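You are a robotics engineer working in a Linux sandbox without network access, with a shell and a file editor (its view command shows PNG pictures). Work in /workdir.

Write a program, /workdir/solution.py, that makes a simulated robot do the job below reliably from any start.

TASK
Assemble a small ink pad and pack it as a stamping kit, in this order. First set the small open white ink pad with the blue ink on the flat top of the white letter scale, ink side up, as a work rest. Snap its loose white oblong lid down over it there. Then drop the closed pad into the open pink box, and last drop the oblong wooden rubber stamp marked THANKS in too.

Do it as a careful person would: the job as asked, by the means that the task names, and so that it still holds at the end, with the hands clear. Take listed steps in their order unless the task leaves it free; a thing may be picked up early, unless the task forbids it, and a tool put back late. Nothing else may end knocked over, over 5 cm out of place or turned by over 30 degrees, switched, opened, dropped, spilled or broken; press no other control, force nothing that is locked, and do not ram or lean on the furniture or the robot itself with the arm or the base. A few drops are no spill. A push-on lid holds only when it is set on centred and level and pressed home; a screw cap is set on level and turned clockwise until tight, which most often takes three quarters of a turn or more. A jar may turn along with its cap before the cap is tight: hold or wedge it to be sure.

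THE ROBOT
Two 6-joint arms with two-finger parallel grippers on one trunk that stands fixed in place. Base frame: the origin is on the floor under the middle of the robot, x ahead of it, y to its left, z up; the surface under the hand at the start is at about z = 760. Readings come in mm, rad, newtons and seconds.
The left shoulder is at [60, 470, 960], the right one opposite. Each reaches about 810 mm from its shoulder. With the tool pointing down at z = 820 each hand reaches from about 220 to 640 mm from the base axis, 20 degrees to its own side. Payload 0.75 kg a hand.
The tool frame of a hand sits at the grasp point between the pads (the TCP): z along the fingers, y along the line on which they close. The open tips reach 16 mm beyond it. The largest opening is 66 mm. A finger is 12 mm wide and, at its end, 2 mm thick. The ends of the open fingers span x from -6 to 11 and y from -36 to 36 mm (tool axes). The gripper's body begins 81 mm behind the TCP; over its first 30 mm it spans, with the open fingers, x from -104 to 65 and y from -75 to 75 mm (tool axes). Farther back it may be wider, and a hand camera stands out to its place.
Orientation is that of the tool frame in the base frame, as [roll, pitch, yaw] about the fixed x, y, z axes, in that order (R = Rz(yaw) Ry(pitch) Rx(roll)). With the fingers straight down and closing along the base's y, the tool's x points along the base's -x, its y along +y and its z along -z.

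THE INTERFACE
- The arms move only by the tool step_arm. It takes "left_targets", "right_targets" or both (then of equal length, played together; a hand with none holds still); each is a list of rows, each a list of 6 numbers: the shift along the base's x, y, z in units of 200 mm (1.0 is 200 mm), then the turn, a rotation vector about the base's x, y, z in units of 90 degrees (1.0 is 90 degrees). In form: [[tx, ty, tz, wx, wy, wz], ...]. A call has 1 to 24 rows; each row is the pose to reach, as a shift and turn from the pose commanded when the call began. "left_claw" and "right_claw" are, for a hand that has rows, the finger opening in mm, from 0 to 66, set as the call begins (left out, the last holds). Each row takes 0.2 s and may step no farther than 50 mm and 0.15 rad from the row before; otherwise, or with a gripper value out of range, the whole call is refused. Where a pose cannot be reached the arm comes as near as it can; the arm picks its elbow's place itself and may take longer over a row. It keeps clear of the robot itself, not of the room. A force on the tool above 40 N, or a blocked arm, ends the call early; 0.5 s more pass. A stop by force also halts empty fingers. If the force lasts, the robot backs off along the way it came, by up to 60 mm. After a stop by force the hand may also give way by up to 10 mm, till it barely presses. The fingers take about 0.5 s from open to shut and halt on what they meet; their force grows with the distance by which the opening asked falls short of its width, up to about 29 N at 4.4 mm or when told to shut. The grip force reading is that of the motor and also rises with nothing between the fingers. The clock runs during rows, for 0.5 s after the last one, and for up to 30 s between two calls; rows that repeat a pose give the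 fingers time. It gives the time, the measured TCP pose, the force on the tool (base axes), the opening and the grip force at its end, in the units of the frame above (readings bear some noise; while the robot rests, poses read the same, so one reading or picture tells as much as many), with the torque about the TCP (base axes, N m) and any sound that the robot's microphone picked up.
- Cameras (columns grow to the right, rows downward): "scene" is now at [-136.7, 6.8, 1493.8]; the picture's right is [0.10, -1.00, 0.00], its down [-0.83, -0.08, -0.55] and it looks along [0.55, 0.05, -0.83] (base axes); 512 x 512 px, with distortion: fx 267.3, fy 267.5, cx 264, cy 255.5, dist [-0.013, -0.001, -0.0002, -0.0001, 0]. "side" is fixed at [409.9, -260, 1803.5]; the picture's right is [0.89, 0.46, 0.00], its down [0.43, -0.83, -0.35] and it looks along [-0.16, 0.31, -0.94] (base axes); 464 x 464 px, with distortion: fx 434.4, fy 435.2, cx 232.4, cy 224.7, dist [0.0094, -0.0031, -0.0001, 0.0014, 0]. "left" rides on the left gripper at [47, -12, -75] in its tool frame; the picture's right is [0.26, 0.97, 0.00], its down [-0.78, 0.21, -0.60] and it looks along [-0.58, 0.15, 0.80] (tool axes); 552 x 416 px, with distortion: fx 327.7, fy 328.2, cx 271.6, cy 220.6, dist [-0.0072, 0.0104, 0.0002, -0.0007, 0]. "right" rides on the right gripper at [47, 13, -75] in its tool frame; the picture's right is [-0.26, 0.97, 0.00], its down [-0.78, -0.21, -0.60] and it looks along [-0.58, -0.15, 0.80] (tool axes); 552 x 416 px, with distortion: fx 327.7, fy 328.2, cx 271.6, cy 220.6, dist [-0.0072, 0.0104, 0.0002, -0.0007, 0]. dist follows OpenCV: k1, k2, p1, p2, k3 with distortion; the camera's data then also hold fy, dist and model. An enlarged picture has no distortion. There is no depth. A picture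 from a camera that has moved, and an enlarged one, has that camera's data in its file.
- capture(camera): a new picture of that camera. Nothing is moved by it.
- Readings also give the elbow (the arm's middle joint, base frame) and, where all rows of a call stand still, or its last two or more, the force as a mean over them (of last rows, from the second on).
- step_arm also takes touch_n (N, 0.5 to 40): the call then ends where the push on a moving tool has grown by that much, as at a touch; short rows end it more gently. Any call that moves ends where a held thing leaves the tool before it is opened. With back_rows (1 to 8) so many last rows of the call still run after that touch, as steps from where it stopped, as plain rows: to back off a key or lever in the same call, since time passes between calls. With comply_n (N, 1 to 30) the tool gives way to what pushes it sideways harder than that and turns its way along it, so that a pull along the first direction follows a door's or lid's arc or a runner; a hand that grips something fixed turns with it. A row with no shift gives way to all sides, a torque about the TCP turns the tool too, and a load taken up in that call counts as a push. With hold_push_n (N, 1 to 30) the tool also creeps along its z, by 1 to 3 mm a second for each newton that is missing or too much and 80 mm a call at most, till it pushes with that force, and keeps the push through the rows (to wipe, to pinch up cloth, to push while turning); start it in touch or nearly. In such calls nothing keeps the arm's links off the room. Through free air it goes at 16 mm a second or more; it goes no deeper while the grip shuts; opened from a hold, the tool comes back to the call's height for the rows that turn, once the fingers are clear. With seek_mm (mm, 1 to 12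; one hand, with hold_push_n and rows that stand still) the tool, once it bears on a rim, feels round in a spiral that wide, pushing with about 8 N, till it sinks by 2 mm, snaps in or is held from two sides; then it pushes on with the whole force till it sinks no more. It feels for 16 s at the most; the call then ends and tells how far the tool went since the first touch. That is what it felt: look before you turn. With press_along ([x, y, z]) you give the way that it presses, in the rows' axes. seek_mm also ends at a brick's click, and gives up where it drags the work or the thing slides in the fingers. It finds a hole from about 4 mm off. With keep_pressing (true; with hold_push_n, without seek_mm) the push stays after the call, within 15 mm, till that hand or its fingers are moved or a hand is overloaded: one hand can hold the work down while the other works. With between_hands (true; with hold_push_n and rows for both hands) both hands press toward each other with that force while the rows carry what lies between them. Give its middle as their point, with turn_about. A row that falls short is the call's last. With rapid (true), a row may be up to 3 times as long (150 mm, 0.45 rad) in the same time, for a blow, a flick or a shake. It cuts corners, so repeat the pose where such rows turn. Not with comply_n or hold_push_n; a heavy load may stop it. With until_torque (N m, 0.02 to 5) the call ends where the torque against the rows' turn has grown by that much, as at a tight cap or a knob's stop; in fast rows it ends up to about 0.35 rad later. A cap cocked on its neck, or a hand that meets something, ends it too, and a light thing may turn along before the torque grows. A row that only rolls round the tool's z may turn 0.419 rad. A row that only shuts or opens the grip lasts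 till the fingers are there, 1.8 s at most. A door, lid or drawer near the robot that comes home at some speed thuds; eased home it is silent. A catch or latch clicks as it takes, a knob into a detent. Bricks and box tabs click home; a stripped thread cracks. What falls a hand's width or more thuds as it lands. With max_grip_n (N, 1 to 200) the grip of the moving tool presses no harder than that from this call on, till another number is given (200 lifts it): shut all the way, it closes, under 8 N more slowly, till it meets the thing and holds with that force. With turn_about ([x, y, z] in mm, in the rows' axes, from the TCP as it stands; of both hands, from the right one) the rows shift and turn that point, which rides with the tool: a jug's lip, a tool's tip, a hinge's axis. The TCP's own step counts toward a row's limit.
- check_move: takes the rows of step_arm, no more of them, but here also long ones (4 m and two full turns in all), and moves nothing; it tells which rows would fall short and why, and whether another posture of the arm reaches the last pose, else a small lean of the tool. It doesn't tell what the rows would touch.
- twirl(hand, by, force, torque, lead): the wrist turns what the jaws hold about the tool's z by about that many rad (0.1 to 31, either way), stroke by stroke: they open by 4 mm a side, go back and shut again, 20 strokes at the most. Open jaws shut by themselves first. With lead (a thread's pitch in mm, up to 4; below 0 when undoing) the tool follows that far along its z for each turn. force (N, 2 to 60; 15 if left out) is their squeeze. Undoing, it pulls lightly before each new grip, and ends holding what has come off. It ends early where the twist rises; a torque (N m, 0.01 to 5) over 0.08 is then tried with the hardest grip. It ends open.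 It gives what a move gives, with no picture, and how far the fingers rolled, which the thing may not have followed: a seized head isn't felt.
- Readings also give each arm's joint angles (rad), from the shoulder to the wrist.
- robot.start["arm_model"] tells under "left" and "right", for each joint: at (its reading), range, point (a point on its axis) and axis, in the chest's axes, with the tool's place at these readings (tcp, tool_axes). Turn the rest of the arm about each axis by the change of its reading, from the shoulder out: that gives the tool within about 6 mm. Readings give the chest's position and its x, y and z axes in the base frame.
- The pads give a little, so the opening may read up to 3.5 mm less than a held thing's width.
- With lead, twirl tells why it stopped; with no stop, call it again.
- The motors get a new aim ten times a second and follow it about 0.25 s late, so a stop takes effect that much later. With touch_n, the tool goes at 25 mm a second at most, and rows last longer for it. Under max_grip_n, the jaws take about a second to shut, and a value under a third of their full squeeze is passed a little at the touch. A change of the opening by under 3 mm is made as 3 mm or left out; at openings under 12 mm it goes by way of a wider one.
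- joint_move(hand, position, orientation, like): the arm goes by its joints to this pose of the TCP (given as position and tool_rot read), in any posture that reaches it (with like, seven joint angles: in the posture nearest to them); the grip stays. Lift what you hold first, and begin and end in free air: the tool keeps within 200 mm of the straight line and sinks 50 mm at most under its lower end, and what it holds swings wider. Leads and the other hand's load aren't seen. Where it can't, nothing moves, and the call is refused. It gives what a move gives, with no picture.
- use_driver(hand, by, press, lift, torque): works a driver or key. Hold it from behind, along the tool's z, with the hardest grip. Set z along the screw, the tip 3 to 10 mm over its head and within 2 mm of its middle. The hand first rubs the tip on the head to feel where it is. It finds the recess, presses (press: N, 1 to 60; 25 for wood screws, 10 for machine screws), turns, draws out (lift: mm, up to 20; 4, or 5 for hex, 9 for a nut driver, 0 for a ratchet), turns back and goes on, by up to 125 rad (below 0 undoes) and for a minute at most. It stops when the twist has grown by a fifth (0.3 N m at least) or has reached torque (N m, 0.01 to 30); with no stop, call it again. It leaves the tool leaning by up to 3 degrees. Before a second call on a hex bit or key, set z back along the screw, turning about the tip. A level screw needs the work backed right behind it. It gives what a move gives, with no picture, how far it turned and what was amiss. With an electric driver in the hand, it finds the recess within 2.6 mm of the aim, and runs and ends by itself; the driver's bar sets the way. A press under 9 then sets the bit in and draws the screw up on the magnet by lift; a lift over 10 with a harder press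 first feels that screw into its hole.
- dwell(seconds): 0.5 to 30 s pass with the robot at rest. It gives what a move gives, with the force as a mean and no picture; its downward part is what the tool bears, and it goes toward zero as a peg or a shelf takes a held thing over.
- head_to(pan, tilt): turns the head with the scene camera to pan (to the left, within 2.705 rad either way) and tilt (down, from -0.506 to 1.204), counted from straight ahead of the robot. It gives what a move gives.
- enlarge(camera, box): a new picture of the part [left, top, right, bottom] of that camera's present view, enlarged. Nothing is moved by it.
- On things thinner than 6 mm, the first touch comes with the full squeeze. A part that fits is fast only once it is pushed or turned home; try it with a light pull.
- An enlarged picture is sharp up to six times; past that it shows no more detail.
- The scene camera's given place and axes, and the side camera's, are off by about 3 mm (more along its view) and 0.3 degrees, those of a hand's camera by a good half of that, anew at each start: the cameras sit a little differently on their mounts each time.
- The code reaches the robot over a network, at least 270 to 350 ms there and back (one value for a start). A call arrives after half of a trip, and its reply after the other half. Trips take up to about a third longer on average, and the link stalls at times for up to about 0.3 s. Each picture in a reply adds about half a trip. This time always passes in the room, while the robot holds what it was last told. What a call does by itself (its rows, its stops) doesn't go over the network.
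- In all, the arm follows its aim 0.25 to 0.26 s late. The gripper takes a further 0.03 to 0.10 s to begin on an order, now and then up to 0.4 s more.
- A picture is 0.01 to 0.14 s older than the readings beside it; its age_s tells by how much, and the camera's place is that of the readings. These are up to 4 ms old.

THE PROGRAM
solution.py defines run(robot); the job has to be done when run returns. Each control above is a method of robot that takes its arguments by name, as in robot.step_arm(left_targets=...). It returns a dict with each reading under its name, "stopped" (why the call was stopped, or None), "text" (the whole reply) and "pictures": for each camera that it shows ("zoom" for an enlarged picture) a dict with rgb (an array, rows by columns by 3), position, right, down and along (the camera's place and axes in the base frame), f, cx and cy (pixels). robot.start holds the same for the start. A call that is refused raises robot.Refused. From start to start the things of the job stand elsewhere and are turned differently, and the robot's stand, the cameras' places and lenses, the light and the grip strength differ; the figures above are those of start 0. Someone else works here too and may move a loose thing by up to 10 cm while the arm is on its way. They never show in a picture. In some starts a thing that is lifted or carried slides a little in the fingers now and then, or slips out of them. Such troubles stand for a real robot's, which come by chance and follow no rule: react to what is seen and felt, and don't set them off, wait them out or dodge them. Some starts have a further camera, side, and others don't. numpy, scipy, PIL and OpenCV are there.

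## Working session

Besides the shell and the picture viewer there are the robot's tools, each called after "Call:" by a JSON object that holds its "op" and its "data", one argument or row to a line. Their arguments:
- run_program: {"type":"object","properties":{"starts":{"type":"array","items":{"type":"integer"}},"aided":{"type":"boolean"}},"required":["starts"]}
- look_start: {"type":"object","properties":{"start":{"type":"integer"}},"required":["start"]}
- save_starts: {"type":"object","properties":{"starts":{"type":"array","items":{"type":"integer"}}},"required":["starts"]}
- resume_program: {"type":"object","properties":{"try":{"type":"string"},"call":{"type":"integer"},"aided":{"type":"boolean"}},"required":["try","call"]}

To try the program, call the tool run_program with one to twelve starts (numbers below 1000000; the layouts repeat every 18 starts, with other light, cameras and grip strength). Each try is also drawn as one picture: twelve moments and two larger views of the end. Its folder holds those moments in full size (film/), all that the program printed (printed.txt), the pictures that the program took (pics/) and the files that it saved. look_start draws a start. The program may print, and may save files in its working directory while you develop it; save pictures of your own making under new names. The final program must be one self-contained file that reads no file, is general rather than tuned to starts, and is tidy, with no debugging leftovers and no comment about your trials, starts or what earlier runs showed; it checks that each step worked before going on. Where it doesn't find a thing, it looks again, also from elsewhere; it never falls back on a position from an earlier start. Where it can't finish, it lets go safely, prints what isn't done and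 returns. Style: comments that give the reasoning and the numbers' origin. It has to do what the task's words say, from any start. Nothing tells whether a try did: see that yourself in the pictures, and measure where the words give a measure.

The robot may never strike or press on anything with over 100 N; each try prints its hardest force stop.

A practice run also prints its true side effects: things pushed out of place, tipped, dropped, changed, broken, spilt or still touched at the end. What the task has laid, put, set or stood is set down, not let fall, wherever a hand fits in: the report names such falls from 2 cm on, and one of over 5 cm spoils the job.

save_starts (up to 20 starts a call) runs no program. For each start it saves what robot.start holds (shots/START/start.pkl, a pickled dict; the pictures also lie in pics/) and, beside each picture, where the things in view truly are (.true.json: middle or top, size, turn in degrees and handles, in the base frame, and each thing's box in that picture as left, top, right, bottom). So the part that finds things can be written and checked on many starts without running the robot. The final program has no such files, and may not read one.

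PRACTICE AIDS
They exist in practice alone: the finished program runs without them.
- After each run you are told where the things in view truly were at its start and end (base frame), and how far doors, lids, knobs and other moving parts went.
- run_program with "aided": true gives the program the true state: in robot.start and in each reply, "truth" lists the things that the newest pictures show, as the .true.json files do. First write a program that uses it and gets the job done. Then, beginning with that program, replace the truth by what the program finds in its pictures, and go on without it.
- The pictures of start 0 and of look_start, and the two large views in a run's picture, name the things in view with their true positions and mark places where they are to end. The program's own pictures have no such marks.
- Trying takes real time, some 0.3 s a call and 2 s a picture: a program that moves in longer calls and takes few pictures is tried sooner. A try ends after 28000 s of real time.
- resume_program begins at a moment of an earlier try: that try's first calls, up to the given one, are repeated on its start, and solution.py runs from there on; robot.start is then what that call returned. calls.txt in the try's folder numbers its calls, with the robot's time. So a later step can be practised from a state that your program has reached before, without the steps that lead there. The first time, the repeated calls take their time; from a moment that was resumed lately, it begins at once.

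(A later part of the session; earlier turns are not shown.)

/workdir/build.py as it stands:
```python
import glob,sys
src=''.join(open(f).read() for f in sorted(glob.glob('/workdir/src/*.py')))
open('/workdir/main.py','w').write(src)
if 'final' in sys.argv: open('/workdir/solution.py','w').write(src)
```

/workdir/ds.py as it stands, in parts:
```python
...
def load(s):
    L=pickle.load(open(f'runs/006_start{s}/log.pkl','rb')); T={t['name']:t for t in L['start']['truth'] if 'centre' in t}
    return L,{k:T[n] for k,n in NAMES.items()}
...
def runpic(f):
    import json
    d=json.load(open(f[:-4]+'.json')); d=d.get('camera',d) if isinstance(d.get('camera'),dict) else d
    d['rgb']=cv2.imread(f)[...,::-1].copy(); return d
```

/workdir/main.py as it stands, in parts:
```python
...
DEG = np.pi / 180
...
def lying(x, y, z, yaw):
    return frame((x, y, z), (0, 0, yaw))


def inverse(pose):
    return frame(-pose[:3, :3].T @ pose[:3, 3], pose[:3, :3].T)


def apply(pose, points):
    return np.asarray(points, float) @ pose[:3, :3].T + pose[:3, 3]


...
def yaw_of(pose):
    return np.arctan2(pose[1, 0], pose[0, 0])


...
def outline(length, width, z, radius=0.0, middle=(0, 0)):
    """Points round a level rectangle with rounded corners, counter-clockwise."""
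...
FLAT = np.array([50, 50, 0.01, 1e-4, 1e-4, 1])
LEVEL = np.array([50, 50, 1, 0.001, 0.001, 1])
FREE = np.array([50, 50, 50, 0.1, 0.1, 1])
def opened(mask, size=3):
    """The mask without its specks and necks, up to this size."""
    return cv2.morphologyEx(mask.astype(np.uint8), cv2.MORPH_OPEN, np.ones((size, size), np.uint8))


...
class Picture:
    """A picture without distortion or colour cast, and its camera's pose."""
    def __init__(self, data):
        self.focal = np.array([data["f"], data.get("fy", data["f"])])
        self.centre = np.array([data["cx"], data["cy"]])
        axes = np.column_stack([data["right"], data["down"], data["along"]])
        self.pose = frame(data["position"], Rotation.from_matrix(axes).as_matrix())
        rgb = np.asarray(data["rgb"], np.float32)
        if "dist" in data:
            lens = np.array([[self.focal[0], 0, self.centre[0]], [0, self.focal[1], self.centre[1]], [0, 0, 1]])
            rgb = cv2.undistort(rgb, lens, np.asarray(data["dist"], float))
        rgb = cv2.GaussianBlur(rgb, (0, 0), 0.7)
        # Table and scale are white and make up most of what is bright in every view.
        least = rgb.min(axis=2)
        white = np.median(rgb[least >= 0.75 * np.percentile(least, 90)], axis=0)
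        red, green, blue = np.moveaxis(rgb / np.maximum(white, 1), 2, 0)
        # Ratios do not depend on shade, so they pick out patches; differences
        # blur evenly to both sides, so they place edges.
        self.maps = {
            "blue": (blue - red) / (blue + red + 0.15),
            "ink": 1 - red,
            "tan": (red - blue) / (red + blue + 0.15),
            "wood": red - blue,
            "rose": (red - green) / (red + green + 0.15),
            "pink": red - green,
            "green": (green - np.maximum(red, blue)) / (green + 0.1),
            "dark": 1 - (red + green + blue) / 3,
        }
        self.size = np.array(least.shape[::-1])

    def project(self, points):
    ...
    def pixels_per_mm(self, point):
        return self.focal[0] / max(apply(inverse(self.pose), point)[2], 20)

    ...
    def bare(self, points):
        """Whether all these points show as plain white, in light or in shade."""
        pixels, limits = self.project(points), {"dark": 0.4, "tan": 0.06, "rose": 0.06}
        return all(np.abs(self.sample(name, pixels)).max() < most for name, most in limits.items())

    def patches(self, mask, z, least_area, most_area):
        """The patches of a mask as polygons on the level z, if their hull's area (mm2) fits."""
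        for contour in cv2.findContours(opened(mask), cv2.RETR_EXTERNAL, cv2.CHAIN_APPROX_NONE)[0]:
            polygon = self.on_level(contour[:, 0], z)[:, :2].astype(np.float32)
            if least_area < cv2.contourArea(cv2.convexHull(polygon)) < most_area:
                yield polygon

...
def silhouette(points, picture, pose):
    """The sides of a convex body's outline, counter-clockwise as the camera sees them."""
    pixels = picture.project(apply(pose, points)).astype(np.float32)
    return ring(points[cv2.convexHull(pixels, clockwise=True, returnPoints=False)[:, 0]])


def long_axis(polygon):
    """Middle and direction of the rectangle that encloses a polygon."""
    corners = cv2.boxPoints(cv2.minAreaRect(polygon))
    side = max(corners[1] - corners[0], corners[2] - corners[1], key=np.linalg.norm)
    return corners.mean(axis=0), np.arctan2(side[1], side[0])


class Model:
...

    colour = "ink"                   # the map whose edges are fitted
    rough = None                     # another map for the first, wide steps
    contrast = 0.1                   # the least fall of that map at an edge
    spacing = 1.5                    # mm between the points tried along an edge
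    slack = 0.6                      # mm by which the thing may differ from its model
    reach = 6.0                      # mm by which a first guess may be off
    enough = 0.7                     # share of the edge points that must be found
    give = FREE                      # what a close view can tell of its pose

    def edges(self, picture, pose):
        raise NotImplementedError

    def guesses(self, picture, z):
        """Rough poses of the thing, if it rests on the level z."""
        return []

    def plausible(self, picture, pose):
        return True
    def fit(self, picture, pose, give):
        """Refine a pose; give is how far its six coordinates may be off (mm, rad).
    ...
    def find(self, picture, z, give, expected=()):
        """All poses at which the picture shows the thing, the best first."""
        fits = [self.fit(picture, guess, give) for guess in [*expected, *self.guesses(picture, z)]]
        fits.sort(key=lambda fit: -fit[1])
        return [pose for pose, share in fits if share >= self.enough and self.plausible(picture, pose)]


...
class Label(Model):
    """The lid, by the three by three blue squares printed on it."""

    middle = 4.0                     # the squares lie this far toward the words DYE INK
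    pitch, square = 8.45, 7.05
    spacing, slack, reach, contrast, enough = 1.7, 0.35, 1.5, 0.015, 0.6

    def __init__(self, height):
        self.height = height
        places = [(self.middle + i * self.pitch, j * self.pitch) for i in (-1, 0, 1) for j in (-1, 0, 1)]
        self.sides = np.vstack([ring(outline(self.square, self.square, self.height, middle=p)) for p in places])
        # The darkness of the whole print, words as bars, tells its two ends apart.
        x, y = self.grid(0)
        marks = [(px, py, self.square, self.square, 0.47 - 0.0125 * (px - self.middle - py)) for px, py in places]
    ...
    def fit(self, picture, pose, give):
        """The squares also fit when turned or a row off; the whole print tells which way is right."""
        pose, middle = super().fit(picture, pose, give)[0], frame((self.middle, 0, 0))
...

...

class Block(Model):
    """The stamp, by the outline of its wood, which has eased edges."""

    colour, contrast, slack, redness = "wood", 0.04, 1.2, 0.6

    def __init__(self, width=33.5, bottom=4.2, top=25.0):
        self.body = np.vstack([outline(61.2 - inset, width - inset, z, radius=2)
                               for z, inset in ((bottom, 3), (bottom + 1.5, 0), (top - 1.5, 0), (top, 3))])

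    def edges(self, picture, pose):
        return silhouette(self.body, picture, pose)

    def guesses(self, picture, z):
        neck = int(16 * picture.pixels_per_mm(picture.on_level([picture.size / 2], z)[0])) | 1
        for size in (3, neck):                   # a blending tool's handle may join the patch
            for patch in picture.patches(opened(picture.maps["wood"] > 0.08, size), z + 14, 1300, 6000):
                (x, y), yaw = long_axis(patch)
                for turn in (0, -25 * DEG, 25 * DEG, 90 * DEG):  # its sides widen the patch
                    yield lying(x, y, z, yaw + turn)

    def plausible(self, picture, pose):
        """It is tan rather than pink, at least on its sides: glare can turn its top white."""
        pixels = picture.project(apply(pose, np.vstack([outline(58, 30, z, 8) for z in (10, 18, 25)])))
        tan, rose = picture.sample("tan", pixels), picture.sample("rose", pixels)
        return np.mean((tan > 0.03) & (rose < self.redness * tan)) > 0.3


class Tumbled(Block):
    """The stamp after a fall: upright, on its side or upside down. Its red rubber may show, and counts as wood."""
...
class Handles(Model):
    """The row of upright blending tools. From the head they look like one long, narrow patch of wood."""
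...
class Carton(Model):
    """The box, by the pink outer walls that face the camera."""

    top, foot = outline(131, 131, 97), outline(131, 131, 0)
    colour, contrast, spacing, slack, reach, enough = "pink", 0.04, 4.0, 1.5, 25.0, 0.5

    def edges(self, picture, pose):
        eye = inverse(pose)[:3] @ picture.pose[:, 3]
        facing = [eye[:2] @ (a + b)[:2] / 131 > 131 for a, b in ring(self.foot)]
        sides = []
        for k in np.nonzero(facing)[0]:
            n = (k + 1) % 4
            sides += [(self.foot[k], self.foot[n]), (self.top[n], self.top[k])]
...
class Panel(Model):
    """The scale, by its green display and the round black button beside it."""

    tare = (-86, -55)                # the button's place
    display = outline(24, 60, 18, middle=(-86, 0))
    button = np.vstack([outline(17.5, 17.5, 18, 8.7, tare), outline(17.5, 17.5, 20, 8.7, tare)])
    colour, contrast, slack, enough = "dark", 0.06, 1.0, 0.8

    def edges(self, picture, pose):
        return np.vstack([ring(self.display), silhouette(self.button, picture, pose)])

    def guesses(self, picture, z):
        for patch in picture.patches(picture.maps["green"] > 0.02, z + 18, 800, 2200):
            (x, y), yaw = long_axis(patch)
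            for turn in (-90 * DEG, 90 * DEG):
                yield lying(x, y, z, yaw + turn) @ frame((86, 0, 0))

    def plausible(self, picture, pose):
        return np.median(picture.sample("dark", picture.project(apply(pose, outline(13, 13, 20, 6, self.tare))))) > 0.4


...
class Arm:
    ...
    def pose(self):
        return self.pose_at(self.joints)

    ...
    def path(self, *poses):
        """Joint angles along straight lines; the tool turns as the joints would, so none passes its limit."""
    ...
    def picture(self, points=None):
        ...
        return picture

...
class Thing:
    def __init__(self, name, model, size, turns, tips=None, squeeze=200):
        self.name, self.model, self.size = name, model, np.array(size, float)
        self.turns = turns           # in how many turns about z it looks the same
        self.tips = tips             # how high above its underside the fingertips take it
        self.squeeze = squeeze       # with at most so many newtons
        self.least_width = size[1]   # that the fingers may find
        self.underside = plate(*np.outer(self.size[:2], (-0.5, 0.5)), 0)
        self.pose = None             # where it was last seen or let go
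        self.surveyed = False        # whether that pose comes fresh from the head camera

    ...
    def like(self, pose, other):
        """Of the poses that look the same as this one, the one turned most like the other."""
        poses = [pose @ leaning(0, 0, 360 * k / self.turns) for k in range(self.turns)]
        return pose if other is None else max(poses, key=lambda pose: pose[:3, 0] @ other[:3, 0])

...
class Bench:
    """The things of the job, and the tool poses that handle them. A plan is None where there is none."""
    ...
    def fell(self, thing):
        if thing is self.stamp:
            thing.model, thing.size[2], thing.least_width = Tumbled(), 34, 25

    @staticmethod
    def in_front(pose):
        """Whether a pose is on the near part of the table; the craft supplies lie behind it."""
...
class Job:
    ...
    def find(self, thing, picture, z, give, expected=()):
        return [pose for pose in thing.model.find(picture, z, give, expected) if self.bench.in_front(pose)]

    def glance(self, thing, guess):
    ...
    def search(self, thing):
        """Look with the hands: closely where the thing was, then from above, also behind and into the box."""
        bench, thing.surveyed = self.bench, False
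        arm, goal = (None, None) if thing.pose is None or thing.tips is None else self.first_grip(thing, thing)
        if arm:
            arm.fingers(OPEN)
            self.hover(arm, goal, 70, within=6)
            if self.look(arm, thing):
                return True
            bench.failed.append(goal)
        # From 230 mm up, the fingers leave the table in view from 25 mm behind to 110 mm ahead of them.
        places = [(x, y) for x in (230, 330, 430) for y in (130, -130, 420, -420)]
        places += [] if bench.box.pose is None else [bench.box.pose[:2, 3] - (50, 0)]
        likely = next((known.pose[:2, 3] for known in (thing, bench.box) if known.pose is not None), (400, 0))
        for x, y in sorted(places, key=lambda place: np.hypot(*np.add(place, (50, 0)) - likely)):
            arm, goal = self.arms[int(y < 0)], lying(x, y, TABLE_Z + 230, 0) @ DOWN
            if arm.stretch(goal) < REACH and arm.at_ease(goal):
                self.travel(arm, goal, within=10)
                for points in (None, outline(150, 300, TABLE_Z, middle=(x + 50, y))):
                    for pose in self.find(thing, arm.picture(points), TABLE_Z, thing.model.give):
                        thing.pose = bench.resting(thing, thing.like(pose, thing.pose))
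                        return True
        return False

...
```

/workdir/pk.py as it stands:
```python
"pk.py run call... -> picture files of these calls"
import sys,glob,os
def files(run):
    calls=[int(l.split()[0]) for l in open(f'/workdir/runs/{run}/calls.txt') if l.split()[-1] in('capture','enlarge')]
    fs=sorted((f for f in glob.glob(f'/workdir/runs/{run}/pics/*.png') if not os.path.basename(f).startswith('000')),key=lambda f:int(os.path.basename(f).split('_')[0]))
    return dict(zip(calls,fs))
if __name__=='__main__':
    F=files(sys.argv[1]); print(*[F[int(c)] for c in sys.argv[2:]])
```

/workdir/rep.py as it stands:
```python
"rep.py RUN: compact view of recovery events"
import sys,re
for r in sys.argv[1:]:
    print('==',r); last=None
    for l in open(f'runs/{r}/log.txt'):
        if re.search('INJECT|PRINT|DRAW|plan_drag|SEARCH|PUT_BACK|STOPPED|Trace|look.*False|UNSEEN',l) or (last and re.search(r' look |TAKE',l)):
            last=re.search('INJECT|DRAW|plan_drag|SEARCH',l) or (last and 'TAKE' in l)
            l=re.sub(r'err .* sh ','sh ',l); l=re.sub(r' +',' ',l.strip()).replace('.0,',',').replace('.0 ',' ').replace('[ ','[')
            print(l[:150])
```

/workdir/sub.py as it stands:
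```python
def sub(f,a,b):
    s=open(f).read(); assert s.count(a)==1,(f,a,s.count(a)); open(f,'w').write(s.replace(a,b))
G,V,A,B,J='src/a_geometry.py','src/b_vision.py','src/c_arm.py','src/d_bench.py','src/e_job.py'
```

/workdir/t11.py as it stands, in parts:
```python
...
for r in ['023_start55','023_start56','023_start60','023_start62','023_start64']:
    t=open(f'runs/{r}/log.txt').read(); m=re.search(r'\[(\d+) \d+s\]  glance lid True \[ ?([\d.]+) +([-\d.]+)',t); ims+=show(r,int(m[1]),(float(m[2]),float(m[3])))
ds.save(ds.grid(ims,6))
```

View /workdir/pics/a.png

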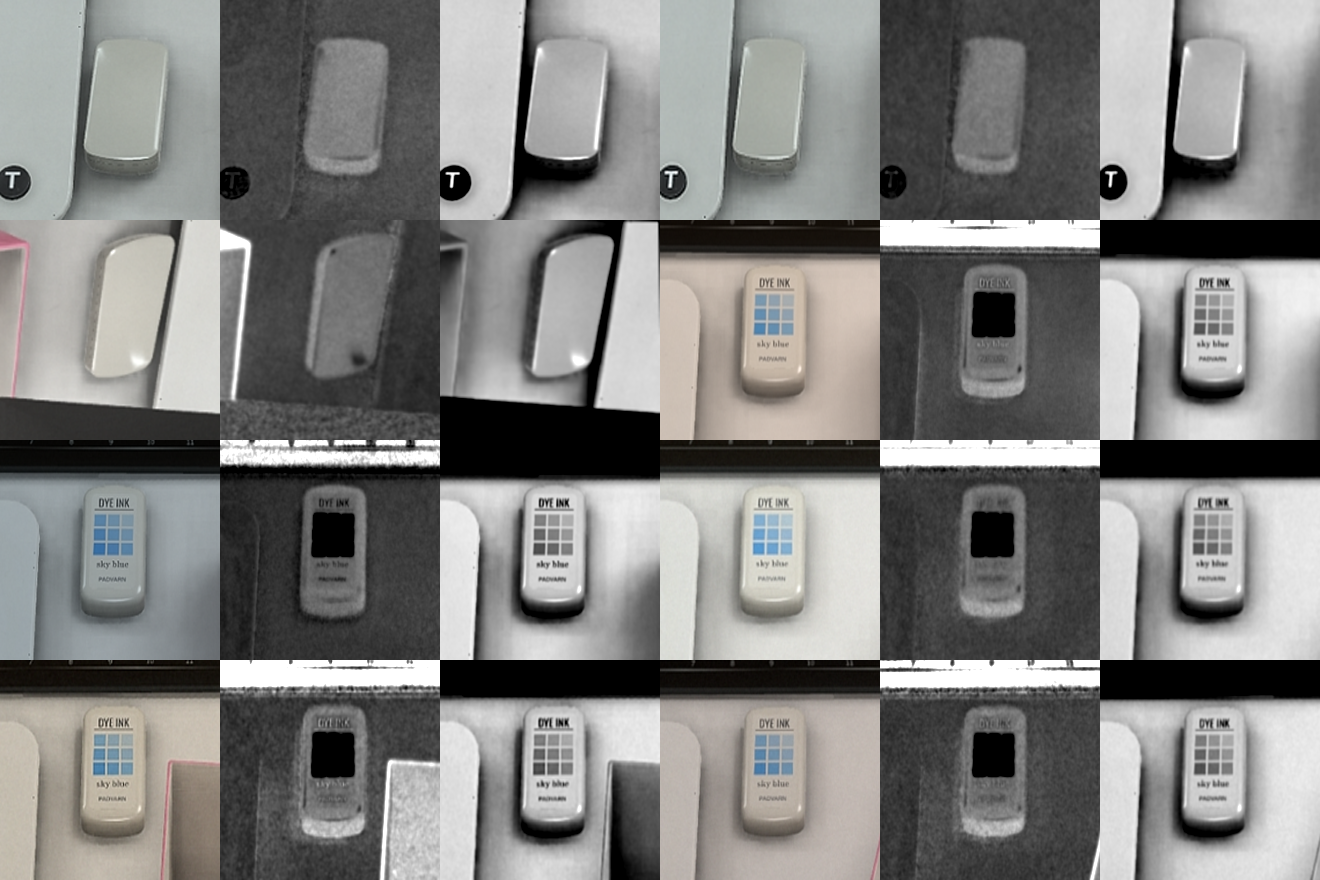

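```bash
cd /workdir; export OMP_NUM_THREADS=1; python3 - <<'E'
from sub import *
sub(V,'''    give = FREE                      # what a close view can tell of its pose
''','''    give = FREE                      # what a close view can tell of its pose
    turns = 2                        # in how many turns about z it looks the same
''')
sub(V,'spacing, slack, reach, contrast, enough = 1.7, 0.35, 1.5, 0.015, 0.6','spacing, slack, reach, contrast, enough, turns = 1.7, 0.35, 1.5, 0.015, 0.6, 1')
sub(V,'colour, contrast, spacing, slack, reach, enough = "pink", 0.04, 4.0, 1.5, 25.0, 0.5','colour, contrast, spacing, slack, reach, enough, turns = "pink", 0.04, 4.0, 1.5, 25.0, 0.5, 4')
sub(V,'colour, contrast, slack, enough = "dark", 0.06, 1.0, 0.8','colour, contrast, slack, enough, turns = "dark", 0.06, 1.0, 0.8, 1')
sub(V,'''class Block(Model):''','''class Shell(Model):
    """The closed pad upside down, by its plastic, which is a shade warmer than the table."""

    body = np.vstack([outline(66.5, 38.5, z, radius=8) for z in (2.5, 16)])
    colour, contrast, slack, enough, give = "cream", 0.004, 1.5, 0.6, LEVEL

    def edges(self, picture, pose):
        return silhouette(self.body, picture, pose)

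    def guesses(self, picture, z):
        cream = picture.maps["cream"]
        for least in (0.004, 0.008, 0.012, 0.016):               # the table's own tint varies
            for patch in picture.patches(opened((cream > least) & (cream < 0.05), 9), z + 10, 1800, 5000):
                (x, y), yaw = long_axis(patch)
                yield lying(x, y, z, yaw)

    def plausible(self, picture, pose):
        """Unlike the other pads, it shows no print."""
        return picture.bare(apply(pose, np.vstack([outline(k * 12, k * 6, 17.6, k * 2) for k in (1, 2, 3, 4)])))


class Block(Model):''')
sub(V,'''        self.size = np.array(least.shape[::-1])
''','''        self.maps["cream"] = cv2.GaussianBlur(self.maps["tan"], (0, 0), 1.5)        # faint, so rid of its grain
        self.size = np.array(least.shape[::-1])
''')
sub(B,'''    def __init__(self, name, model, size, turns, tips=None, squeeze=200):
        self.name, self.model, self.size = name, model, np.array(size, float)
        self.turns = turns           # in how many turns about z it looks the same
''','''    def __init__(self, name, model, size, tips=None, squeeze=200):
        self.name, self.model, self.size = name, model, np.array(size, float)
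        self.models = [model]        # all ways in which it may show; model is the one last seen
''')
sub(B,'360 * k / self.turns) for k in range(self.turns)]','turn) for turn in range(0, 360, 360 // self.model.turns)]')
s=open(B).read()
import re
s=re.sub(r'(Thing\("[a-z ]+", [^\n]*?\([^()]*\)), [124](\)|, tips)',r'\1\2',s); open(B,'w').write(s)
sub(B,'''        if thing is self.stamp:
            thing.model, thing.size[2], thing.least_width = Tumbled(), 34, 25
''','''        """The closed pad and the stamp are carried high enough to turn over in a fall."""
        if thing is self.closed:
            thing.models[1:] = [Shell()]
        if thing is self.stamp:
            thing.models, thing.size[2], thing.least_width = [Tumbled()], 34, 25
''')
sub(J,'''        return [pose for pose in thing.model.find(picture, z, give, expected) if self.bench.in_front(pose)]
''','''        for model in thing.models:
            poses = [pose for pose in model.find(picture, z, give, expected) if self.bench.in_front(pose)]
            if poses:
                thing.model = model
                return poses
        return []
''')
sub(J,'TABLE_Z, thing.model.give):','TABLE_Z, LEVEL):')
E
python3 build.py; grep -n "Thing(" src/d_bench.py; cat > t12.py <<'E'
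import sys,pk,ds,numpy as np,cv2
from main import *
np.set_printoptions(precision=1,suppress=True,linewidth=200)
run=sys.argv[1]; lo,hi=int(sys.argv[2]),int(sys.argv[3])
F=pk.files(run); T=Shell()
for c,f in F.items():
    if lo<=c<=hi:
        d=ds.runpic(f); p=Picture(d); head=p.pose[2,3]>1300
        out=[]
        for g in T.guesses(p,760):
            q,s=T.fit(p,g,FLAT if head else LEVEL); out.append((round(s,2),q[:2,3].round().tolist(),round(yaw_of(q)/DEG%180),T.plausible(p,q)))
        out.sort(key=lambda o:-o[0]); keep=[]
        for o in out:
            if Bench.in_front(lying(*o[1],0,0)) and all(np.hypot(*np.subtract(o[1],k[1]))>15 for k in keep): keep.append(o)
        if keep and keep[0][0]>0.35: print(c,'H' if head else ' ',*[f"{o[0]} {o[1]} {o[2]} {int(o[3])} |" for o in keep[:3] if o[0]>0.35])
E
python3 t12.py 028_start96 148 207
```

```text
66:        self.pad = Thing("ink pad", Felt(), (67, 39, 13), tips=1)
67:        self.lid = Thing("lid", Label(12), (68, 39, 12), tips=3)
68:        self.closed = Thing("closed pad", Label(12 + SEATED), (68, 39, 12 + SEATED), tips=3, squeeze=12)
69:        self.stamp = Thing("stamp", Block(), (62, 34, 25), tips=9)
70:        self.box = Thing("box", Carton(), (131, 131, 97))
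71:        self.scale = Thing("scale", Panel(), (220, 170, 18))
72:        self.tools = Thing("blending tools", Handles(), (80, 44, 75))        # the two within reach
148 H 1.0 [335.0, 65.0] 179 1 | 0.68 [550.0, -8.0] 175 0 | 0.51 [589.0, -270.0] 172 0 |
149 H 0.49 [229.0, -86.0] 90 0 | 0.48 [544.0, -221.0] 91 0 | 0.46 [336.0, 62.0] 177 1 |
150 H 0.82 [332.0, 62.0] 176 1 |
151 H 0.83 [332.0, 62.0] 176 1 |
154 H 0.82 [332.0, 62.0] 176 1 |
155 H 0.83 [332.0, 62.0] 176 1 |
157 H 0.36 [548.0, 659.0] 12 0 |
158 H 0.45 [481.0, -504.0] 91 0 | 0.4 [544.0, -224.0] 112 0 |
162   0.51 [332.0, 72.0] 175 1 | 0.49 [590.0, 54.0] 21 0 | 0.41 [563.0, -211.0] 45 0 |
163   0.49 [542.0, 35.0] 22 0 |
165   0.6 [333.0, 72.0] 175 0 | 0.36 [372.0, -462.0] 112 0 |
168   0.37 [563.0, -225.0] 87 0 |
169   0.41 [592.0, -0.0] 23 0 | 0.38 [561.0, -220.0] 100 0 |
173   0.45 [345.0, 36.0] 180 0 |
174   0.62 [345.0, 37.0] 2 0 |
176   0.5 [351.0, 40.0] 177 1 |
177   0.72 [350.0, 40.0] 177 1 |
181   0.4 [589.0, -403.0] 113 0 |
182   0.38 [609.0, -338.0] 146 0 |
190   0.36 [588.0, -263.0] 112 0 |
193   0.38 [580.0, -279.0] 179 0 |
194   0.45 [576.0, -281.0] 4 0 | 0.36 [493.0, -484.0] 76 1 |
200   0.44 [225.0, 582.0] 91 0 | 0.43 [224.0, 621.0] 92 0 | 0.43 [609.0, 275.0] 179 0 |
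203   0.38 [612.0, 288.0] 165 0 |
```

```bash
cd /workdir; export OMP_NUM_THREADS=1; cat > t13.py <<'E'
import sys,pk,ds,re,glob,numpy as np,cv2,pickle,os
from main import *
np.set_printoptions(precision=1,suppress=True,linewidth=200)
if not os.path.exists('t13.pkl'):
    D=[]
    for r in sorted(glob.glob('runs/02[237]_*')):
        r=r[5:]; F=pk.files(r); t=open(f'runs/{r}/log.txt').read()
        for m in list(re.finditer(r'\[(\d+) \d+s\]  look closed pad True 1 \[ ?([\d.]+) +([-\d.]+) +([\d.]+) *\]',t))[:5]:
            if int(m[1]) not in F: continue
            p=Picture(ds.runpic(F[int(m[1])])); f=Label(17.6).find(p,float(m[4]),FREE)
            if f: D.append((r,F[int(m[1])],f[0],float(m[4])))
    pickle.dump(D,open('t13.pkl','wb'))
D=pickle.load(open('t13.pkl','rb')); T=Shell(); rng=np.random.default_rng(0)
for a in sys.argv[1:]: exec(a)
R={}
for r,f,q,z in D:
    p=Picture(ds.runpic(f)); g=q@lying(*rng.uniform(-3,3,2),0,rng.uniform(-3,3)*DEG)
    q2,s=T.fit(p,g,LEVEL); d=inverse(q)@q2
    R.setdefault((z,p.pixels_per_mm(q[:3,3])>0 and np.linalg.norm(p.pose[:3,3]-q[:3,3])<150),[]).append([s,*d[:3,3],yaw_of(d)/DEG])
for k,v in sorted(R.items()):
    v=np.array(v); print(k,len(v),'share pct',np.round(np.percentile(v[:,0],[0,10,50,90]),2).tolist(),'mean',v[:,1:].mean(0),'max',np.abs(v[:,1:]).max(0))
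E
python3 t13.py; python3 t13.py 'T.contrast=0.002';  python3 t13.py 'T.contrast=0.002;T.slack=2'; python3 t13.py 'T.contrast=0.002;T.slack=2;T.colour="tan"'
```

```text
(760.0, np.False_) 12 share pct [0.81, 0.84, 0.87, 0.99] mean [ 1.1 -0.   0.4 -0. ] max [2.9 0.7 2.5 0.4]
(760.0, np.True_) 11 share pct [0.82, 0.85, 0.95, 1.0] mean [ 1.3 -0.  -0.5 -0.1] max [2.6 0.3 1.5 0.8]
(764.0, np.False_) 16 share pct [0.48, 0.61, 0.88, 0.96] mean [ 0.6  0.3  3.3 -0.9] max [4.3 1.8 6.3 8.4]
(778.0, np.False_) 20 share pct [0.84, 0.85, 0.86, 0.88] mean [-1.4 -0.1 -0.5 -0. ] max [1.6 0.1 1.  0.2]
(778.0, np.True_) 19 share pct [0.85, 0.87, 0.89, 0.91] mean [-0.8 -0.  -1.   0.1] max [1.2 0.1 1.3 0.3]
(760.0, np.False_) 12 share pct [0.85, 0.86, 0.92, 1.0] mean [ 1.1 -0.   0.5 -0. ] max [2.9 0.7 2.5 0.4]
(760.0, np.True_) 11 share pct [0.85, 0.86, 0.98, 1.0] mean [ 1.3 -0.1 -0.5 -0.1] max [2.6 0.3 1.5 0.8]
(764.0, np.False_) 16 share pct [0.68, 0.8, 0.92, 0.99] mean [ 0.8  0.5  3.6 -0.5] max [4.3 1.8 6.5 1.9]
(778.0, np.False_) 20 share pct [0.86, 0.86, 0.87, 0.9] mean [-1.3 -0.1 -0.4 -0. ] max [1.6 0.1 1.  0.2]
(778.0, np.True_) 19 share pct [0.88, 0.89, 0.92, 0.94] mean [-0.8 -0.  -1.   0.1] max [1.2 0.1 1.3 0.3]
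(760.0, np.False_) 12 share pct [0.85, 0.86, 0.92, 1.0] mean [ 1.1 -0.   0.5 -0. ] max [2.9 0.7 2.5 0.4]
(760.0, np.True_) 11 share pct [0.85, 0.86, 0.98, 1.0] mean [ 1.3 -0.1 -0.5 -0.1] max [2.6 0.3 1.5 0.8]
(764.0, np.False_) 16 share pct [0.68, 0.8, 0.93, 0.99] mean [ 0.8  0.5  3.6 -0.5] max [4.3 1.8 6.5 1.9]
(778.0, np.False_) 20 share pct [0.86, 0.86, 0.87, 0.9] mean [-1.3 -0.1 -0.4 -0. ] max [1.6 0.1 1.  0.2]
(778.0, np.True_) 19 share pct [0.88, 0.89, 0.92, 0.94] mean [-0.8 -0.  -1.   0.1] max [1.2 0.1 1.3 0.3]
(760.0, np.False_) 12 share pct [0.85, 0.86, 0.95, 0.99] mean [ 0.9 -0.1  0.7 -0. ] max [2.6 0.7 2.8 0.4]
(760.0, np.True_) 11 share pct [0.83, 0.84, 0.99, 1.0] mean [ 1.1  0.  -0.3 -0.1] max [2.6 1.  2.1 1. ]
(764.0, np.False_) 16 share pct [0.69, 0.79, 0.92, 0.97] mean [1.  0.2 3.1 0.2] max [4.4 2.1 6.4 5.6]
(778.0, np.False_) 20 share pct [0.84, 0.85, 0.86, 0.92] mean [-1.2 -0.  -0.4  0. ] max [1.7 0.1 1.  0.2]
(778.0, np.True_) 19 share pct [0.86, 0.86, 0.9, 0.93] mean [-0.7  0.  -1.1  0.2] max [1.2 0.1 1.3 0.7]
```

```bash
cd /workdir; export OMP_NUM_THREADS=1; python3 - <<'E'
from sub import *
sub(V,'''        self.maps["cream"] = cv2.GaussianBlur(self.maps["tan"], (0, 0), 1.5)        # faint, so rid of its grain
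''','')
sub(V,'"cream", 0.004, 1.5, 0.6, LEVEL','"tan", 0.003, 1.5, 0.65, LEVEL')
sub(V,'''        cream = picture.maps["cream"]
''','''        cream = cv2.GaussianBlur(picture.maps["tan"], (0, 0), 1.5)
''')
sub(B,'Thing("blending tools", Handles(), (80, 44, 75))        # the two','Thing("blending tools", Handles(), (80, 44, 75))            # the two')
E
python3 build.py; awk 'length>120' main.py; python3 t12.py 028_start96 148 180 | grep " 1 |"; grep -n "turns\|\.model" fuzz.py wrap.py | head; timeout 300 python3 fuzz.py 0 4 0.08 2>&1 | tail -4
cat > drops.json <<'E'
{"353": [["lid", "pad<-12"], ["closed pad", "z>95 and box<-15"]],
 "378": [["closed pad", "z>95 and box<-5"], ["stamp", "z>95 and box<-5"]],
 "328": [["closed pad", "z>95 and box<-20"], ["stamp", "z>95 and box<-20"]]}
E
```

```text
148 H 1.0 [336.0, 65.0] 178 1 | 0.87 [547.0, -6.0] 176 0 | 0.83 [543.0, 136.0] 88 0 |
149 H 0.46 [336.0, 62.0] 177 1 | 0.41 [552.0, -227.0] 113 0 | 0.39 [249.0, -84.0] 90 0 |
150 H 0.81 [332.0, 63.0] 175 1 |
151 H 0.81 [332.0, 63.0] 176 1 | 0.38 [225.0, -120.0] 82 0 |
154 H 0.79 [332.0, 63.0] 175 1 |
155 H 0.81 [332.0, 63.0] 175 1 | 0.52 [229.0, -110.0] 90 0 |
162   0.59 [332.0, 72.0] 175 1 | 0.52 [579.0, 51.0] 22 0 | 0.46 [608.0, 62.0] 21 0 |
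176   0.49 [351.0, 40.0] 177 1 | 0.4 [524.0, -98.0] 117 0 |
177   0.74 [351.0, 39.0] 175 1 | 0.57 [493.0, 330.0] 32 0 | 0.37 [578.0, -34.0] 156 0 |
0 ok Done. bugs 0 2 11s 
1 ok Done. bugs 0 2 21s 
2 ok Done. bugs 0 2 18s 
3 ok Done. bugs 0 4 19s 
```

Call:
{"op": "run_program", "data": {
  "starts": [96,95,108],
  "aided": true
}}

```text
start 96: the program ran to its end; ended at 552 s after 264 calls; force stops 0; side effects: none; picture: runs/029_start96/film.png
truly, at the start (base frame, mm): blue dye ink pad middle [413.0, 441.0, 767.0], turned -110.0 degrees; letter scale pan top [388.0, 170.0, 778.0], turned -90.0 degrees; gift box top [328.0, -99.0, 764.0], turned 82.0 degrees; wooden stamp middle [346.0, -316.0, 772.0], turned -121.0 degrees; gift box middle [328.0, -99.0, 808.0], turned 82.0 degrees; letter scale tare button middle [284.0, 115.0, 779.0], slid to -0.0 (shut 0.0, open 2.0); letter scale middle [370.0, 170.0, 769.0], turned -90.0 degrees; blue dye pad lid middle [460.0, 40.0, 766.0], turned -90.0 degrees; pink dye pad lid middle [589.0, -207.0, 778.0], turned -66.0 degrees
truly, at the end (base frame, mm): blue dye ink pad middle [307.0, -95.0, 771.0], turned -8.0 degrees; letter scale pan top [388.0, 170.0, 778.0], turned -90.0 degrees; gift box top [328.0, -99.0, 764.0], turned 82.0 degrees; wooden stamp middle [353.0, -104.0, 776.0], turned -97.0 degrees; letter scale middle [370.0, 170.0, 769.0], turned -90.0 degrees; yellow blending tool middle [560.0, -355.0, 796.0], turned -90.0 degrees; clear top plate middle [382.0, 672.0, 761.0], turned -92.0 degrees; letter scale tare button middle [284.0, 115.0, 779.0], slid to -0.0 (shut 0.0, open 2.0); gift box middle [328.0, -99.0, 808.0], turned 82.0 degrees; blue dye pad lid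 middle [307.0, -95.0, 776.0], turned -8.0 degrees; peach card blank front middle [610.0, 465.0, 764.0], turned to 2.4 degrees (shut 0.0, open 178.0); peach card blank middle [610.0, 465.0, 760.0], turned -92.0 degrees; pink blending tool middle [630.0, -355.0, 796.0], turned -90.0 degrees
truly, parts that move: letter scale tare button slides from 0 (shut) to 2 (open) mm: -0 at the start, -0 to -0 on the way, -0 at the end; peach card blank front turns from 0 (shut) to 178 (open) degrees: 2.4 at the start, 2.4 to 2.4 on the way, 2.4 at the end; leaf folder flap turns from 0 (shut) to 178 (open) degrees: -0 at the start, -0 to -0 on the way, -0 at the end; top paper chest drawer slides from 0 (shut) to 495 (open) mm: 0 at the start, 0 to 0 on the way, 0 at the end; flower folder flap turns from 0 (shut) to 178 (open) degrees: -0 at the start, -0 to -0 on the way, -0 at the end; embosser crank turns from 0 (shut) to 360 (open) degrees: -0 at the start, -0 to -0 on the way, -0 at the end; second paper chest drawer slides from 0 (shut) to 495 (open) mm: 0 at the start, 0 to 0 on the way, 0 at the end; dragonfly greeting card front turns from 0 (shut) to 178 (open) degrees: -0 at the start, -0 to -0 on the way, -0 at the end
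25 Setback: the ink pad is not where it was
155 Setback: dropped on purpose
222 Setback: dropped on purpose
264 Done.

start 95: the program ran to its end; ended at 534 s after 270 calls; force stops 0; side effects: none; picture: runs/029_start95/film.png
truly, at the start (base frame, mm): blue dye ink pad middle [378.0, 326.0, 767.0], turned 90.0 degrees; letter scale pan top [388.0, 170.0, 778.0], turned -90.0 degrees; gift box top [353.0, -64.0, 764.0], turned 175.0 degrees; wooden stamp middle [254.0, -243.0, 772.0], turned -172.0 degrees; gift box middle [353.0, -64.0, 808.0], turned 175.0 degrees; letter scale tare button middle [284.0, 115.0, 779.0], slid to -0.0 (shut 0.0, open 2.0); letter scale middle [370.0, 170.0, 769.0], turned -90.0 degrees; blue dye pad lid middle [460.0, 40.0, 766.0], turned -90.0 degrees; pink dye pad lid middle [589.0, -207.0, 778.0], turned -66.0 degrees; pink dye ink pad middle [589.0, -207.0, 773.0], turned -66.0 degrees; coral dye pad lid middle [606.0, -244.0, 778.0], turned -66.0 degrees; coral dye ink pad middle [606.0, -244.0, 773.0], turned -66.0 degrees; orange card flap middle [635.0, -75.0, 768.0], turned to -0.0 degrees (shut 0.0, open 178.0); yellow blending tool middle [560.0, -355.0, 796.0], turned -90.0 degrees; orange greeting card middle [677.0, -88.0, 767.0], turned -111.0 degrees
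truly, at the end (base frame, mm): blue dye ink pad middle [373.0, -69.0, 771.0], turned -3.0 degrees; letter scale pan top [388.0, 170.0, 778.0], turned -90.0 degrees; gift box top [353.0, -66.0, 764.0], turned 174.0 degrees; wooden stamp middle [326.0, -63.0, 776.0], turned 84.0 degrees; letter scale middle [370.0, 170.0, 769.0], turned -90.0 degrees; yellow blending tool middle [560.0, -355.0, 796.0], turned -90.0 degrees; clear top plate middle [382.0, 672.0, 761.0], turned -92.0 degrees; letter scale tare button middle [284.0, 115.0, 779.0], slid to -0.0 (shut 0.0, open 2.0); peach card blank front middle [610.0, 465.0, 764.0], turned to 2.4 degrees (shut 0.0, open 178.0); peach card blank middle [610.0, 465.0, 760.0], turned -92.0 degrees; pink blending tool middle [630.0, -355.0, 796.0], turned -90.0 degrees; gift box middle [353.0, -66.0, 808.0], turned 174.0 degrees
truly, parts that move: letter scale tare button slides from 0 (shut) to 2 (open) mm: -0 at the start, -0 to -0 on the way, -0 at the end; orange card flap turns from 0 (shut) to 178 (open) degrees: -0 at the start, -0 to -0 on the way, -0 at the end; peach card blank front turns from 0 (shut) to 178 (open) degrees: 2.4 at the start, 2.4 to 2.4 on the way, 2.4 at the end; leaf folder flap turns from 0 (shut) to 178 (open) degrees: -0 at the start, -0 to -0 on the way, -0 at the end; flower folder flap turns from 0 (shut) to 178 (open) degrees: -0 at the start, -0 to -0 on the way, -0 at the end; dragonfly greeting card front turns from 0 (shut) to 178 (open) degrees: -0 at the start, -0 to -0 on the way, -0 at the end
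68 Setback: dropped on purpose
173 Setback: dropped on purpose
231 Setback: the stamp is not where it was
270 Done.

start 108: the program ran to its end; ended at 2156 s after 1051 calls; force stops 0; side effects: none; picture: runs/029_start108/film.png
truly, at the start (base frame, mm): blue dye ink pad middle [345.0, 450.0, 767.0], turned -101.0 degrees; letter scale pan top [388.0, 170.0, 778.0], turned -90.0 degrees; gift box top [378.0, -95.0, 764.0], turned -136.0 degrees; wooden stamp middle [376.0, -282.0, 772.0], turned 102.0 degrees; gift box middle [378.0, -95.0, 808.0], turned -136.0 degrees; letter scale middle [370.0, 170.0, 769.0], turned -90.0 degrees; letter scale tare button middle [284.0, 115.0, 779.0], slid to -0.0 (shut 0.0, open 2.0); blue dye pad lid middle [460.0, 40.0, 766.0], turned -90.0 degrees
truly, at the end (base frame, mm): blue dye ink pad middle [160.0, 58.0, 66.0], turned 150.0 degrees; letter scale pan top [388.0, 170.0, 778.0], turned -90.0 degrees; gift box top [378.0, -95.0, 764.0], turned -136.0 degrees; wooden stamp middle [376.0, -282.0, 772.0], turned 102.0 degrees; letter scale middle [370.0, 170.0, 769.0], turned -90.0 degrees; yellow blending tool middle [560.0, -355.0, 796.0], turned -90.0 degrees; clear top plate middle [382.0, 672.0, 761.0], turned -92.0 degrees; letter scale tare button middle [284.0, 115.0, 779.0], slid to -0.0 (shut 0.0, open 2.0); gift box middle [378.0, -95.0, 808.0], turned -136.0 degrees; peach card blank front middle [610.0, 465.0, 764.0], turned to 2.4 degrees (shut 0.0, open 178.0); peach card blank middle [610.0, 465.0, 760.0], turned -92.0 degrees; pink blending tool middle [630.0, -355.0, 796.0], turned -90.0 degrees
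truly, parts that move: letter scale tare button slides from 0 (shut) to 2 (open) mm: -0 at the start, -0 to -0 on the way, -0 at the end; peach card blank front turns from 0 (shut) to 178 (open) degrees: 2.4 at the start, 2.4 to 2.4 on the way, 2.4 at the end; top paper chest drawer slides from 0 (shut) to 495 (open) mm: 0 at the start, 0 to 0 on the way, 0 at the end; leaf folder flap turns from 0 (shut) to 178 (open) degrees: -0 at the start, -0 to -0 on the way, -0 at the end; second paper chest drawer slides from 0 (shut) to 495 (open) mm: 0 at the start, 0 to 0 on the way, 0 at the end; flower folder flap turns from 0 (shut) to 178 (open) degrees: -0 at the start, -0 to -0 on the way, -0 at the end; dragonfly greeting card front turns from 0 (shut) to 178 (open) degrees: -0 at the start, -0 to -0 on the way, -0 at the end; orange card flap turns from 0 (shut) to 178 (open) degrees: -0 at the start, -0 to -0 on the way, -0 at the end
105 Setback: the left hand stopped in row 8 (left hand): the held thing left the tool; the commanded pose is now the measured one
161 Setback: the right hand stopped in row 14 (right hand): the held thing left the tool; the commanded pose is now the measured one
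191 Setback: dropped on purpose
257 Setback: not to be seen: closed pad
318 Setback: not to be seen: closed pad
379 Setback: not to be seen: closed pad
440 Setback: not to be seen: closed pad
501 Setback: not to be seen: closed pad
562 Setback: not to be seen: closed pad
623 Setback: not to be seen: closed pad
684 Setback: not to be seen: closed pad
745 Setback: not to be seen: closed pad
806 Setback: not to be seen: closed pad
867 Setback: not to be seen: closed pad
928 Setback: not to be seen: closed pad
989 Setback: not to be seen: closed pad
1050 Setback: not to be seen: closed pad
1051 Not done: drop the closed pad into the box; drop the stamp into the box
```

```bash
cd /workdir; python3 rep.py 029_start96 029_start95 | grep -v "look ink pad False.*\[0.0\]"; python3 rep.py 029_start108 | head -9; sed -n '/^\[1[5-9][0-9] /p' runs/029_start108/log.txt | grep "glance closed\|move r\|INJ\|STOP" | cut -c1-150 | head -20; grep "glance box" runs/029_start95/log.txt | cut -c1-130
```

```text
== 029_start96
[25 32s] PRINT Setback: the ink pad is not where it was
[154 304s] INJECTED DROP ['closed pad', 'z>95 and box<-20'] [322.6 -15.4 886. ] y-97.8 t20.1
[155 305s] PRINT Setback: dropped on purpose
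[221 457s] INJECTED DROP ['stamp', 'z>95 and box<-20'] [320.6 -173.1 879.8] y77.8 t10.7
[222 459s] PRINT Setback: dropped on purpose
[264 551s] PRINT Done.
== 029_start95
[67 110s] INJECTED DROP ['lid', 'pad<-12'] [369.1 149.1 817.3] y-42 t0.7
[68 112s] PRINT Setback: dropped on purpose
[172 313s] INJECTED DROP ['closed pad', 'z>95 and box<-15'] [348.1 27.9 881.5] y-88.1 t14.7
[173 315s] PRINT Setback: dropped on purpose
[231 434s] look stamp False 2 [247.4 -236.6 760. ] y8.3 t0 sh [0.74, 0.71] TRUE [254, -243.0] z760 y-172 t0
[231 434s] PRINT Setback: the stamp is not where it was
[270 534s] PRINT Done.
== 029_start108
[78 132s] look ink pad False 2 [391.9 167.2 778. ] y-42.2 t0 sh [0.0] TRUE [355, 118.0] z816 y-132 t0
[105 193s] STOPPED stopped in row 8 (left hand): the held thing left the tool; the commanded pose is now the measured one
[105 193s] PRINT Setback: the left hand stopped in row 8 (left hand): the held thing left the tool; the commanded pose is now the measured one
[161 316s] STOPPED stopped in row 14 (right hand): the held thing left the tool; the commanded pose is now the measured one
[161 316s] PRINT Setback: the right hand stopped in row 14 (right hand): the held thing left the tool; the commanded pose is now the measured one
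[190 380s] INJECTED DROP ['closed pad', 'z>95 and box<-5'] [312.9 -32.3 878.2] y-105.8 t4.0
[191 382s] PRINT Setback: dropped on purpose
[257 521s] SEARCH closed pad False [313. -32.2 760. ] y-106.1 t0.0
[151 298s]   move r 4 [313.5  13.4 849. ] [-0.3  0.4  0.4][ 0.4 -0.1 -0.2] F [-11. -21.  -0.] s553
[155 303s]   move r 2 [304.   21.5 799. ] [ 0.3  1.  -0.9][-0.2 -0.2  0.4] F [-10. -22.   2.] s550
[157 306s]   move r 1 [300.5  24.5 796.6] [-0.7 -1.5 -1. ][-0.3 -0.  -0. ] F [3. 4. 5.] s551
[161 316s]    STOPPED stopped in row 14 (right hand): the held thing left the tool; the commanded pose is now the measured one
[166 337s]   move r 3 [ 283.5 -420.  1046. ] [ 0.9  3.9 11.2][-1.4 -0.6  0.3] F [ 3.  1. -8.] s366
[174 338s]  glance closed pad True [297.5  -1.8 760. ] y-95.7 t0.0 
[179 360s]   move r 3 [290.2 -15.1 870.3] [-3.5  0.3  1.3][ 0.2  0.6 -0.1] F [1. 2. 6.] s517
[184 368s]   move r 4 [294.9  -3.  802.6] [0.3 2.1 1.6][ 0.6 -0.1 -0. ] F [10. 22. -6.] s519
[186 370s]   move r 1 [295.6   1.1 800.2] [ 0.4 -1.  -1. ][-0.1 -0.2  0.2] F [ -8. -19.   1.] s523
[190 380s] INJECTED DROP ['closed pad', 'z>95 and box<-5'] [312.9 -32.3 878.2] y-105.8 t4.0
[196 398s]   move r 3 [ 283.5 -420.  1046. ] [ 1.3 -1.5  1.5][0.3 0.1 0.3] F [ 3.  2. -8.] s366
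[6 5s]  glance box True [348.9 -58.5 760. ] y-4.9 t0.0 TRUE [353.0, -64.0] z760.0 y175.0 t0
[43 63s]  glance box True [348.9 -58.5 760. ] y-4.9 t0.0 TRUE [353.0, -64.0] z760.0 y175.0 t0
[75 127s]  glance box True [348.9 -58.5 760. ] y-4.8 t0.0 TRUE [353.0, -64.0] z760.0 y175.0 t0
[100 187s]  glance box True [348.9 -58.5 760. ] y-4.8 t0.0 TRUE [353.0, -64.0] z760.0 y175.0 t0
[154 280s]  glance box True [348.9 -58.5 760. ] y-4.8 t0.0 TRUE [353.0, -64.0] z760.0 y175.0 t0
[181 334s]  glance box True [348.9 -60.4 760. ] y-5.9 t0.0 TRUE [353.0, -66.0] z760.0 y174.0 t0
[202 375s]  glance box True [348.9 -60.4 760. ] y-5.9 t0.0 TRUE [353.0, -66.0] z760.0 y174.0 t0
[223 419s]  glance box True [348.9 -60.4 760. ] y-5.9 t0.0 TRUE [353.0, -66.0] z760.0 y174.0 t0
[236 448s]  glance box True [348.9 -60.4 760. ] y-5.9 t0.0 TRUE [353.0, -66.0] z760.0 y174.0 t0
[255 500s]  glance box True [348.8 -60.4 760. ] y-5.9 t0.0 TRUE [353.0, -66.0] z760.0 y174.0 t0
```

```bash
cd /workdir; sed -n '/^\[22[3-9] /,/^\[24[5-9] /p' runs/029_start95/log.txt | grep -v "fingers\|glance" | sed 's/  */ /g' | cut -c1-200; python3 sheet.py pics/a.png 3 0.8 $(python3 pk.py 029_start95 230 231) $(python3 pk.py 029_start96 24 25) $(python3 pk.py 028_start93 27 28)
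```

```text
[225 419s] TAKE right stamp
[228 434s] move r 2 [ 233.6 -238.6 855. ] [-2.2 -0.6 -0.5][ 0.1 0.2 -0.3] F [-6. -9. 2.] s304
[229 434s] mount True [ 1.9 -0.5 -0.3]
[231 434s] look stamp False 2 [ 247.4 -236.6 760. ] y8.3 t0.0 err [ 0. -0. -0.][ 0. 0. -0.] new [0. 0. 0.][0. 0. 0.] j5 0.82 sh [0.74, 0.71] TRUE [254.0, -243.0] z760.0 y-172.0 t0
[231 434s] PRINT Setback: the stamp is not where it was
[233 447s] move r 2 [ 283.5 -420. 1046. ] [0.8 0.1 0.8][ 0.1 -0.4 0.5] F [ 1. 1. -9.] s366
[234 448s] WORK
[238 448s] TAKE right stamp
[243 473s] move r 4 [ 261.3 -234.5 855. ] [0.5 0.9 0.6][-0. -0.1 -0.1] F [-6. -8. 2.] s324
[244 473s] look stamp True 1 [ 247.5 -236.5 760. ] y8.3 t0.0 err [-8.4 10. -0.1][2.1 2.1 0.1] new [-8.4 10. -0.1][2.1 2.1 0.1] j5 0.85 sh [1.0, 1.0] TRUE [254.0, -243.0] z760.0 y-172.0 t0
[246 477s] move r 2 [ 248.9 -236.3 805. ] [ 0.9 -0.7 -0.7][-0.2 0. -0.2] F [ 8. 9. -7.] s304
```

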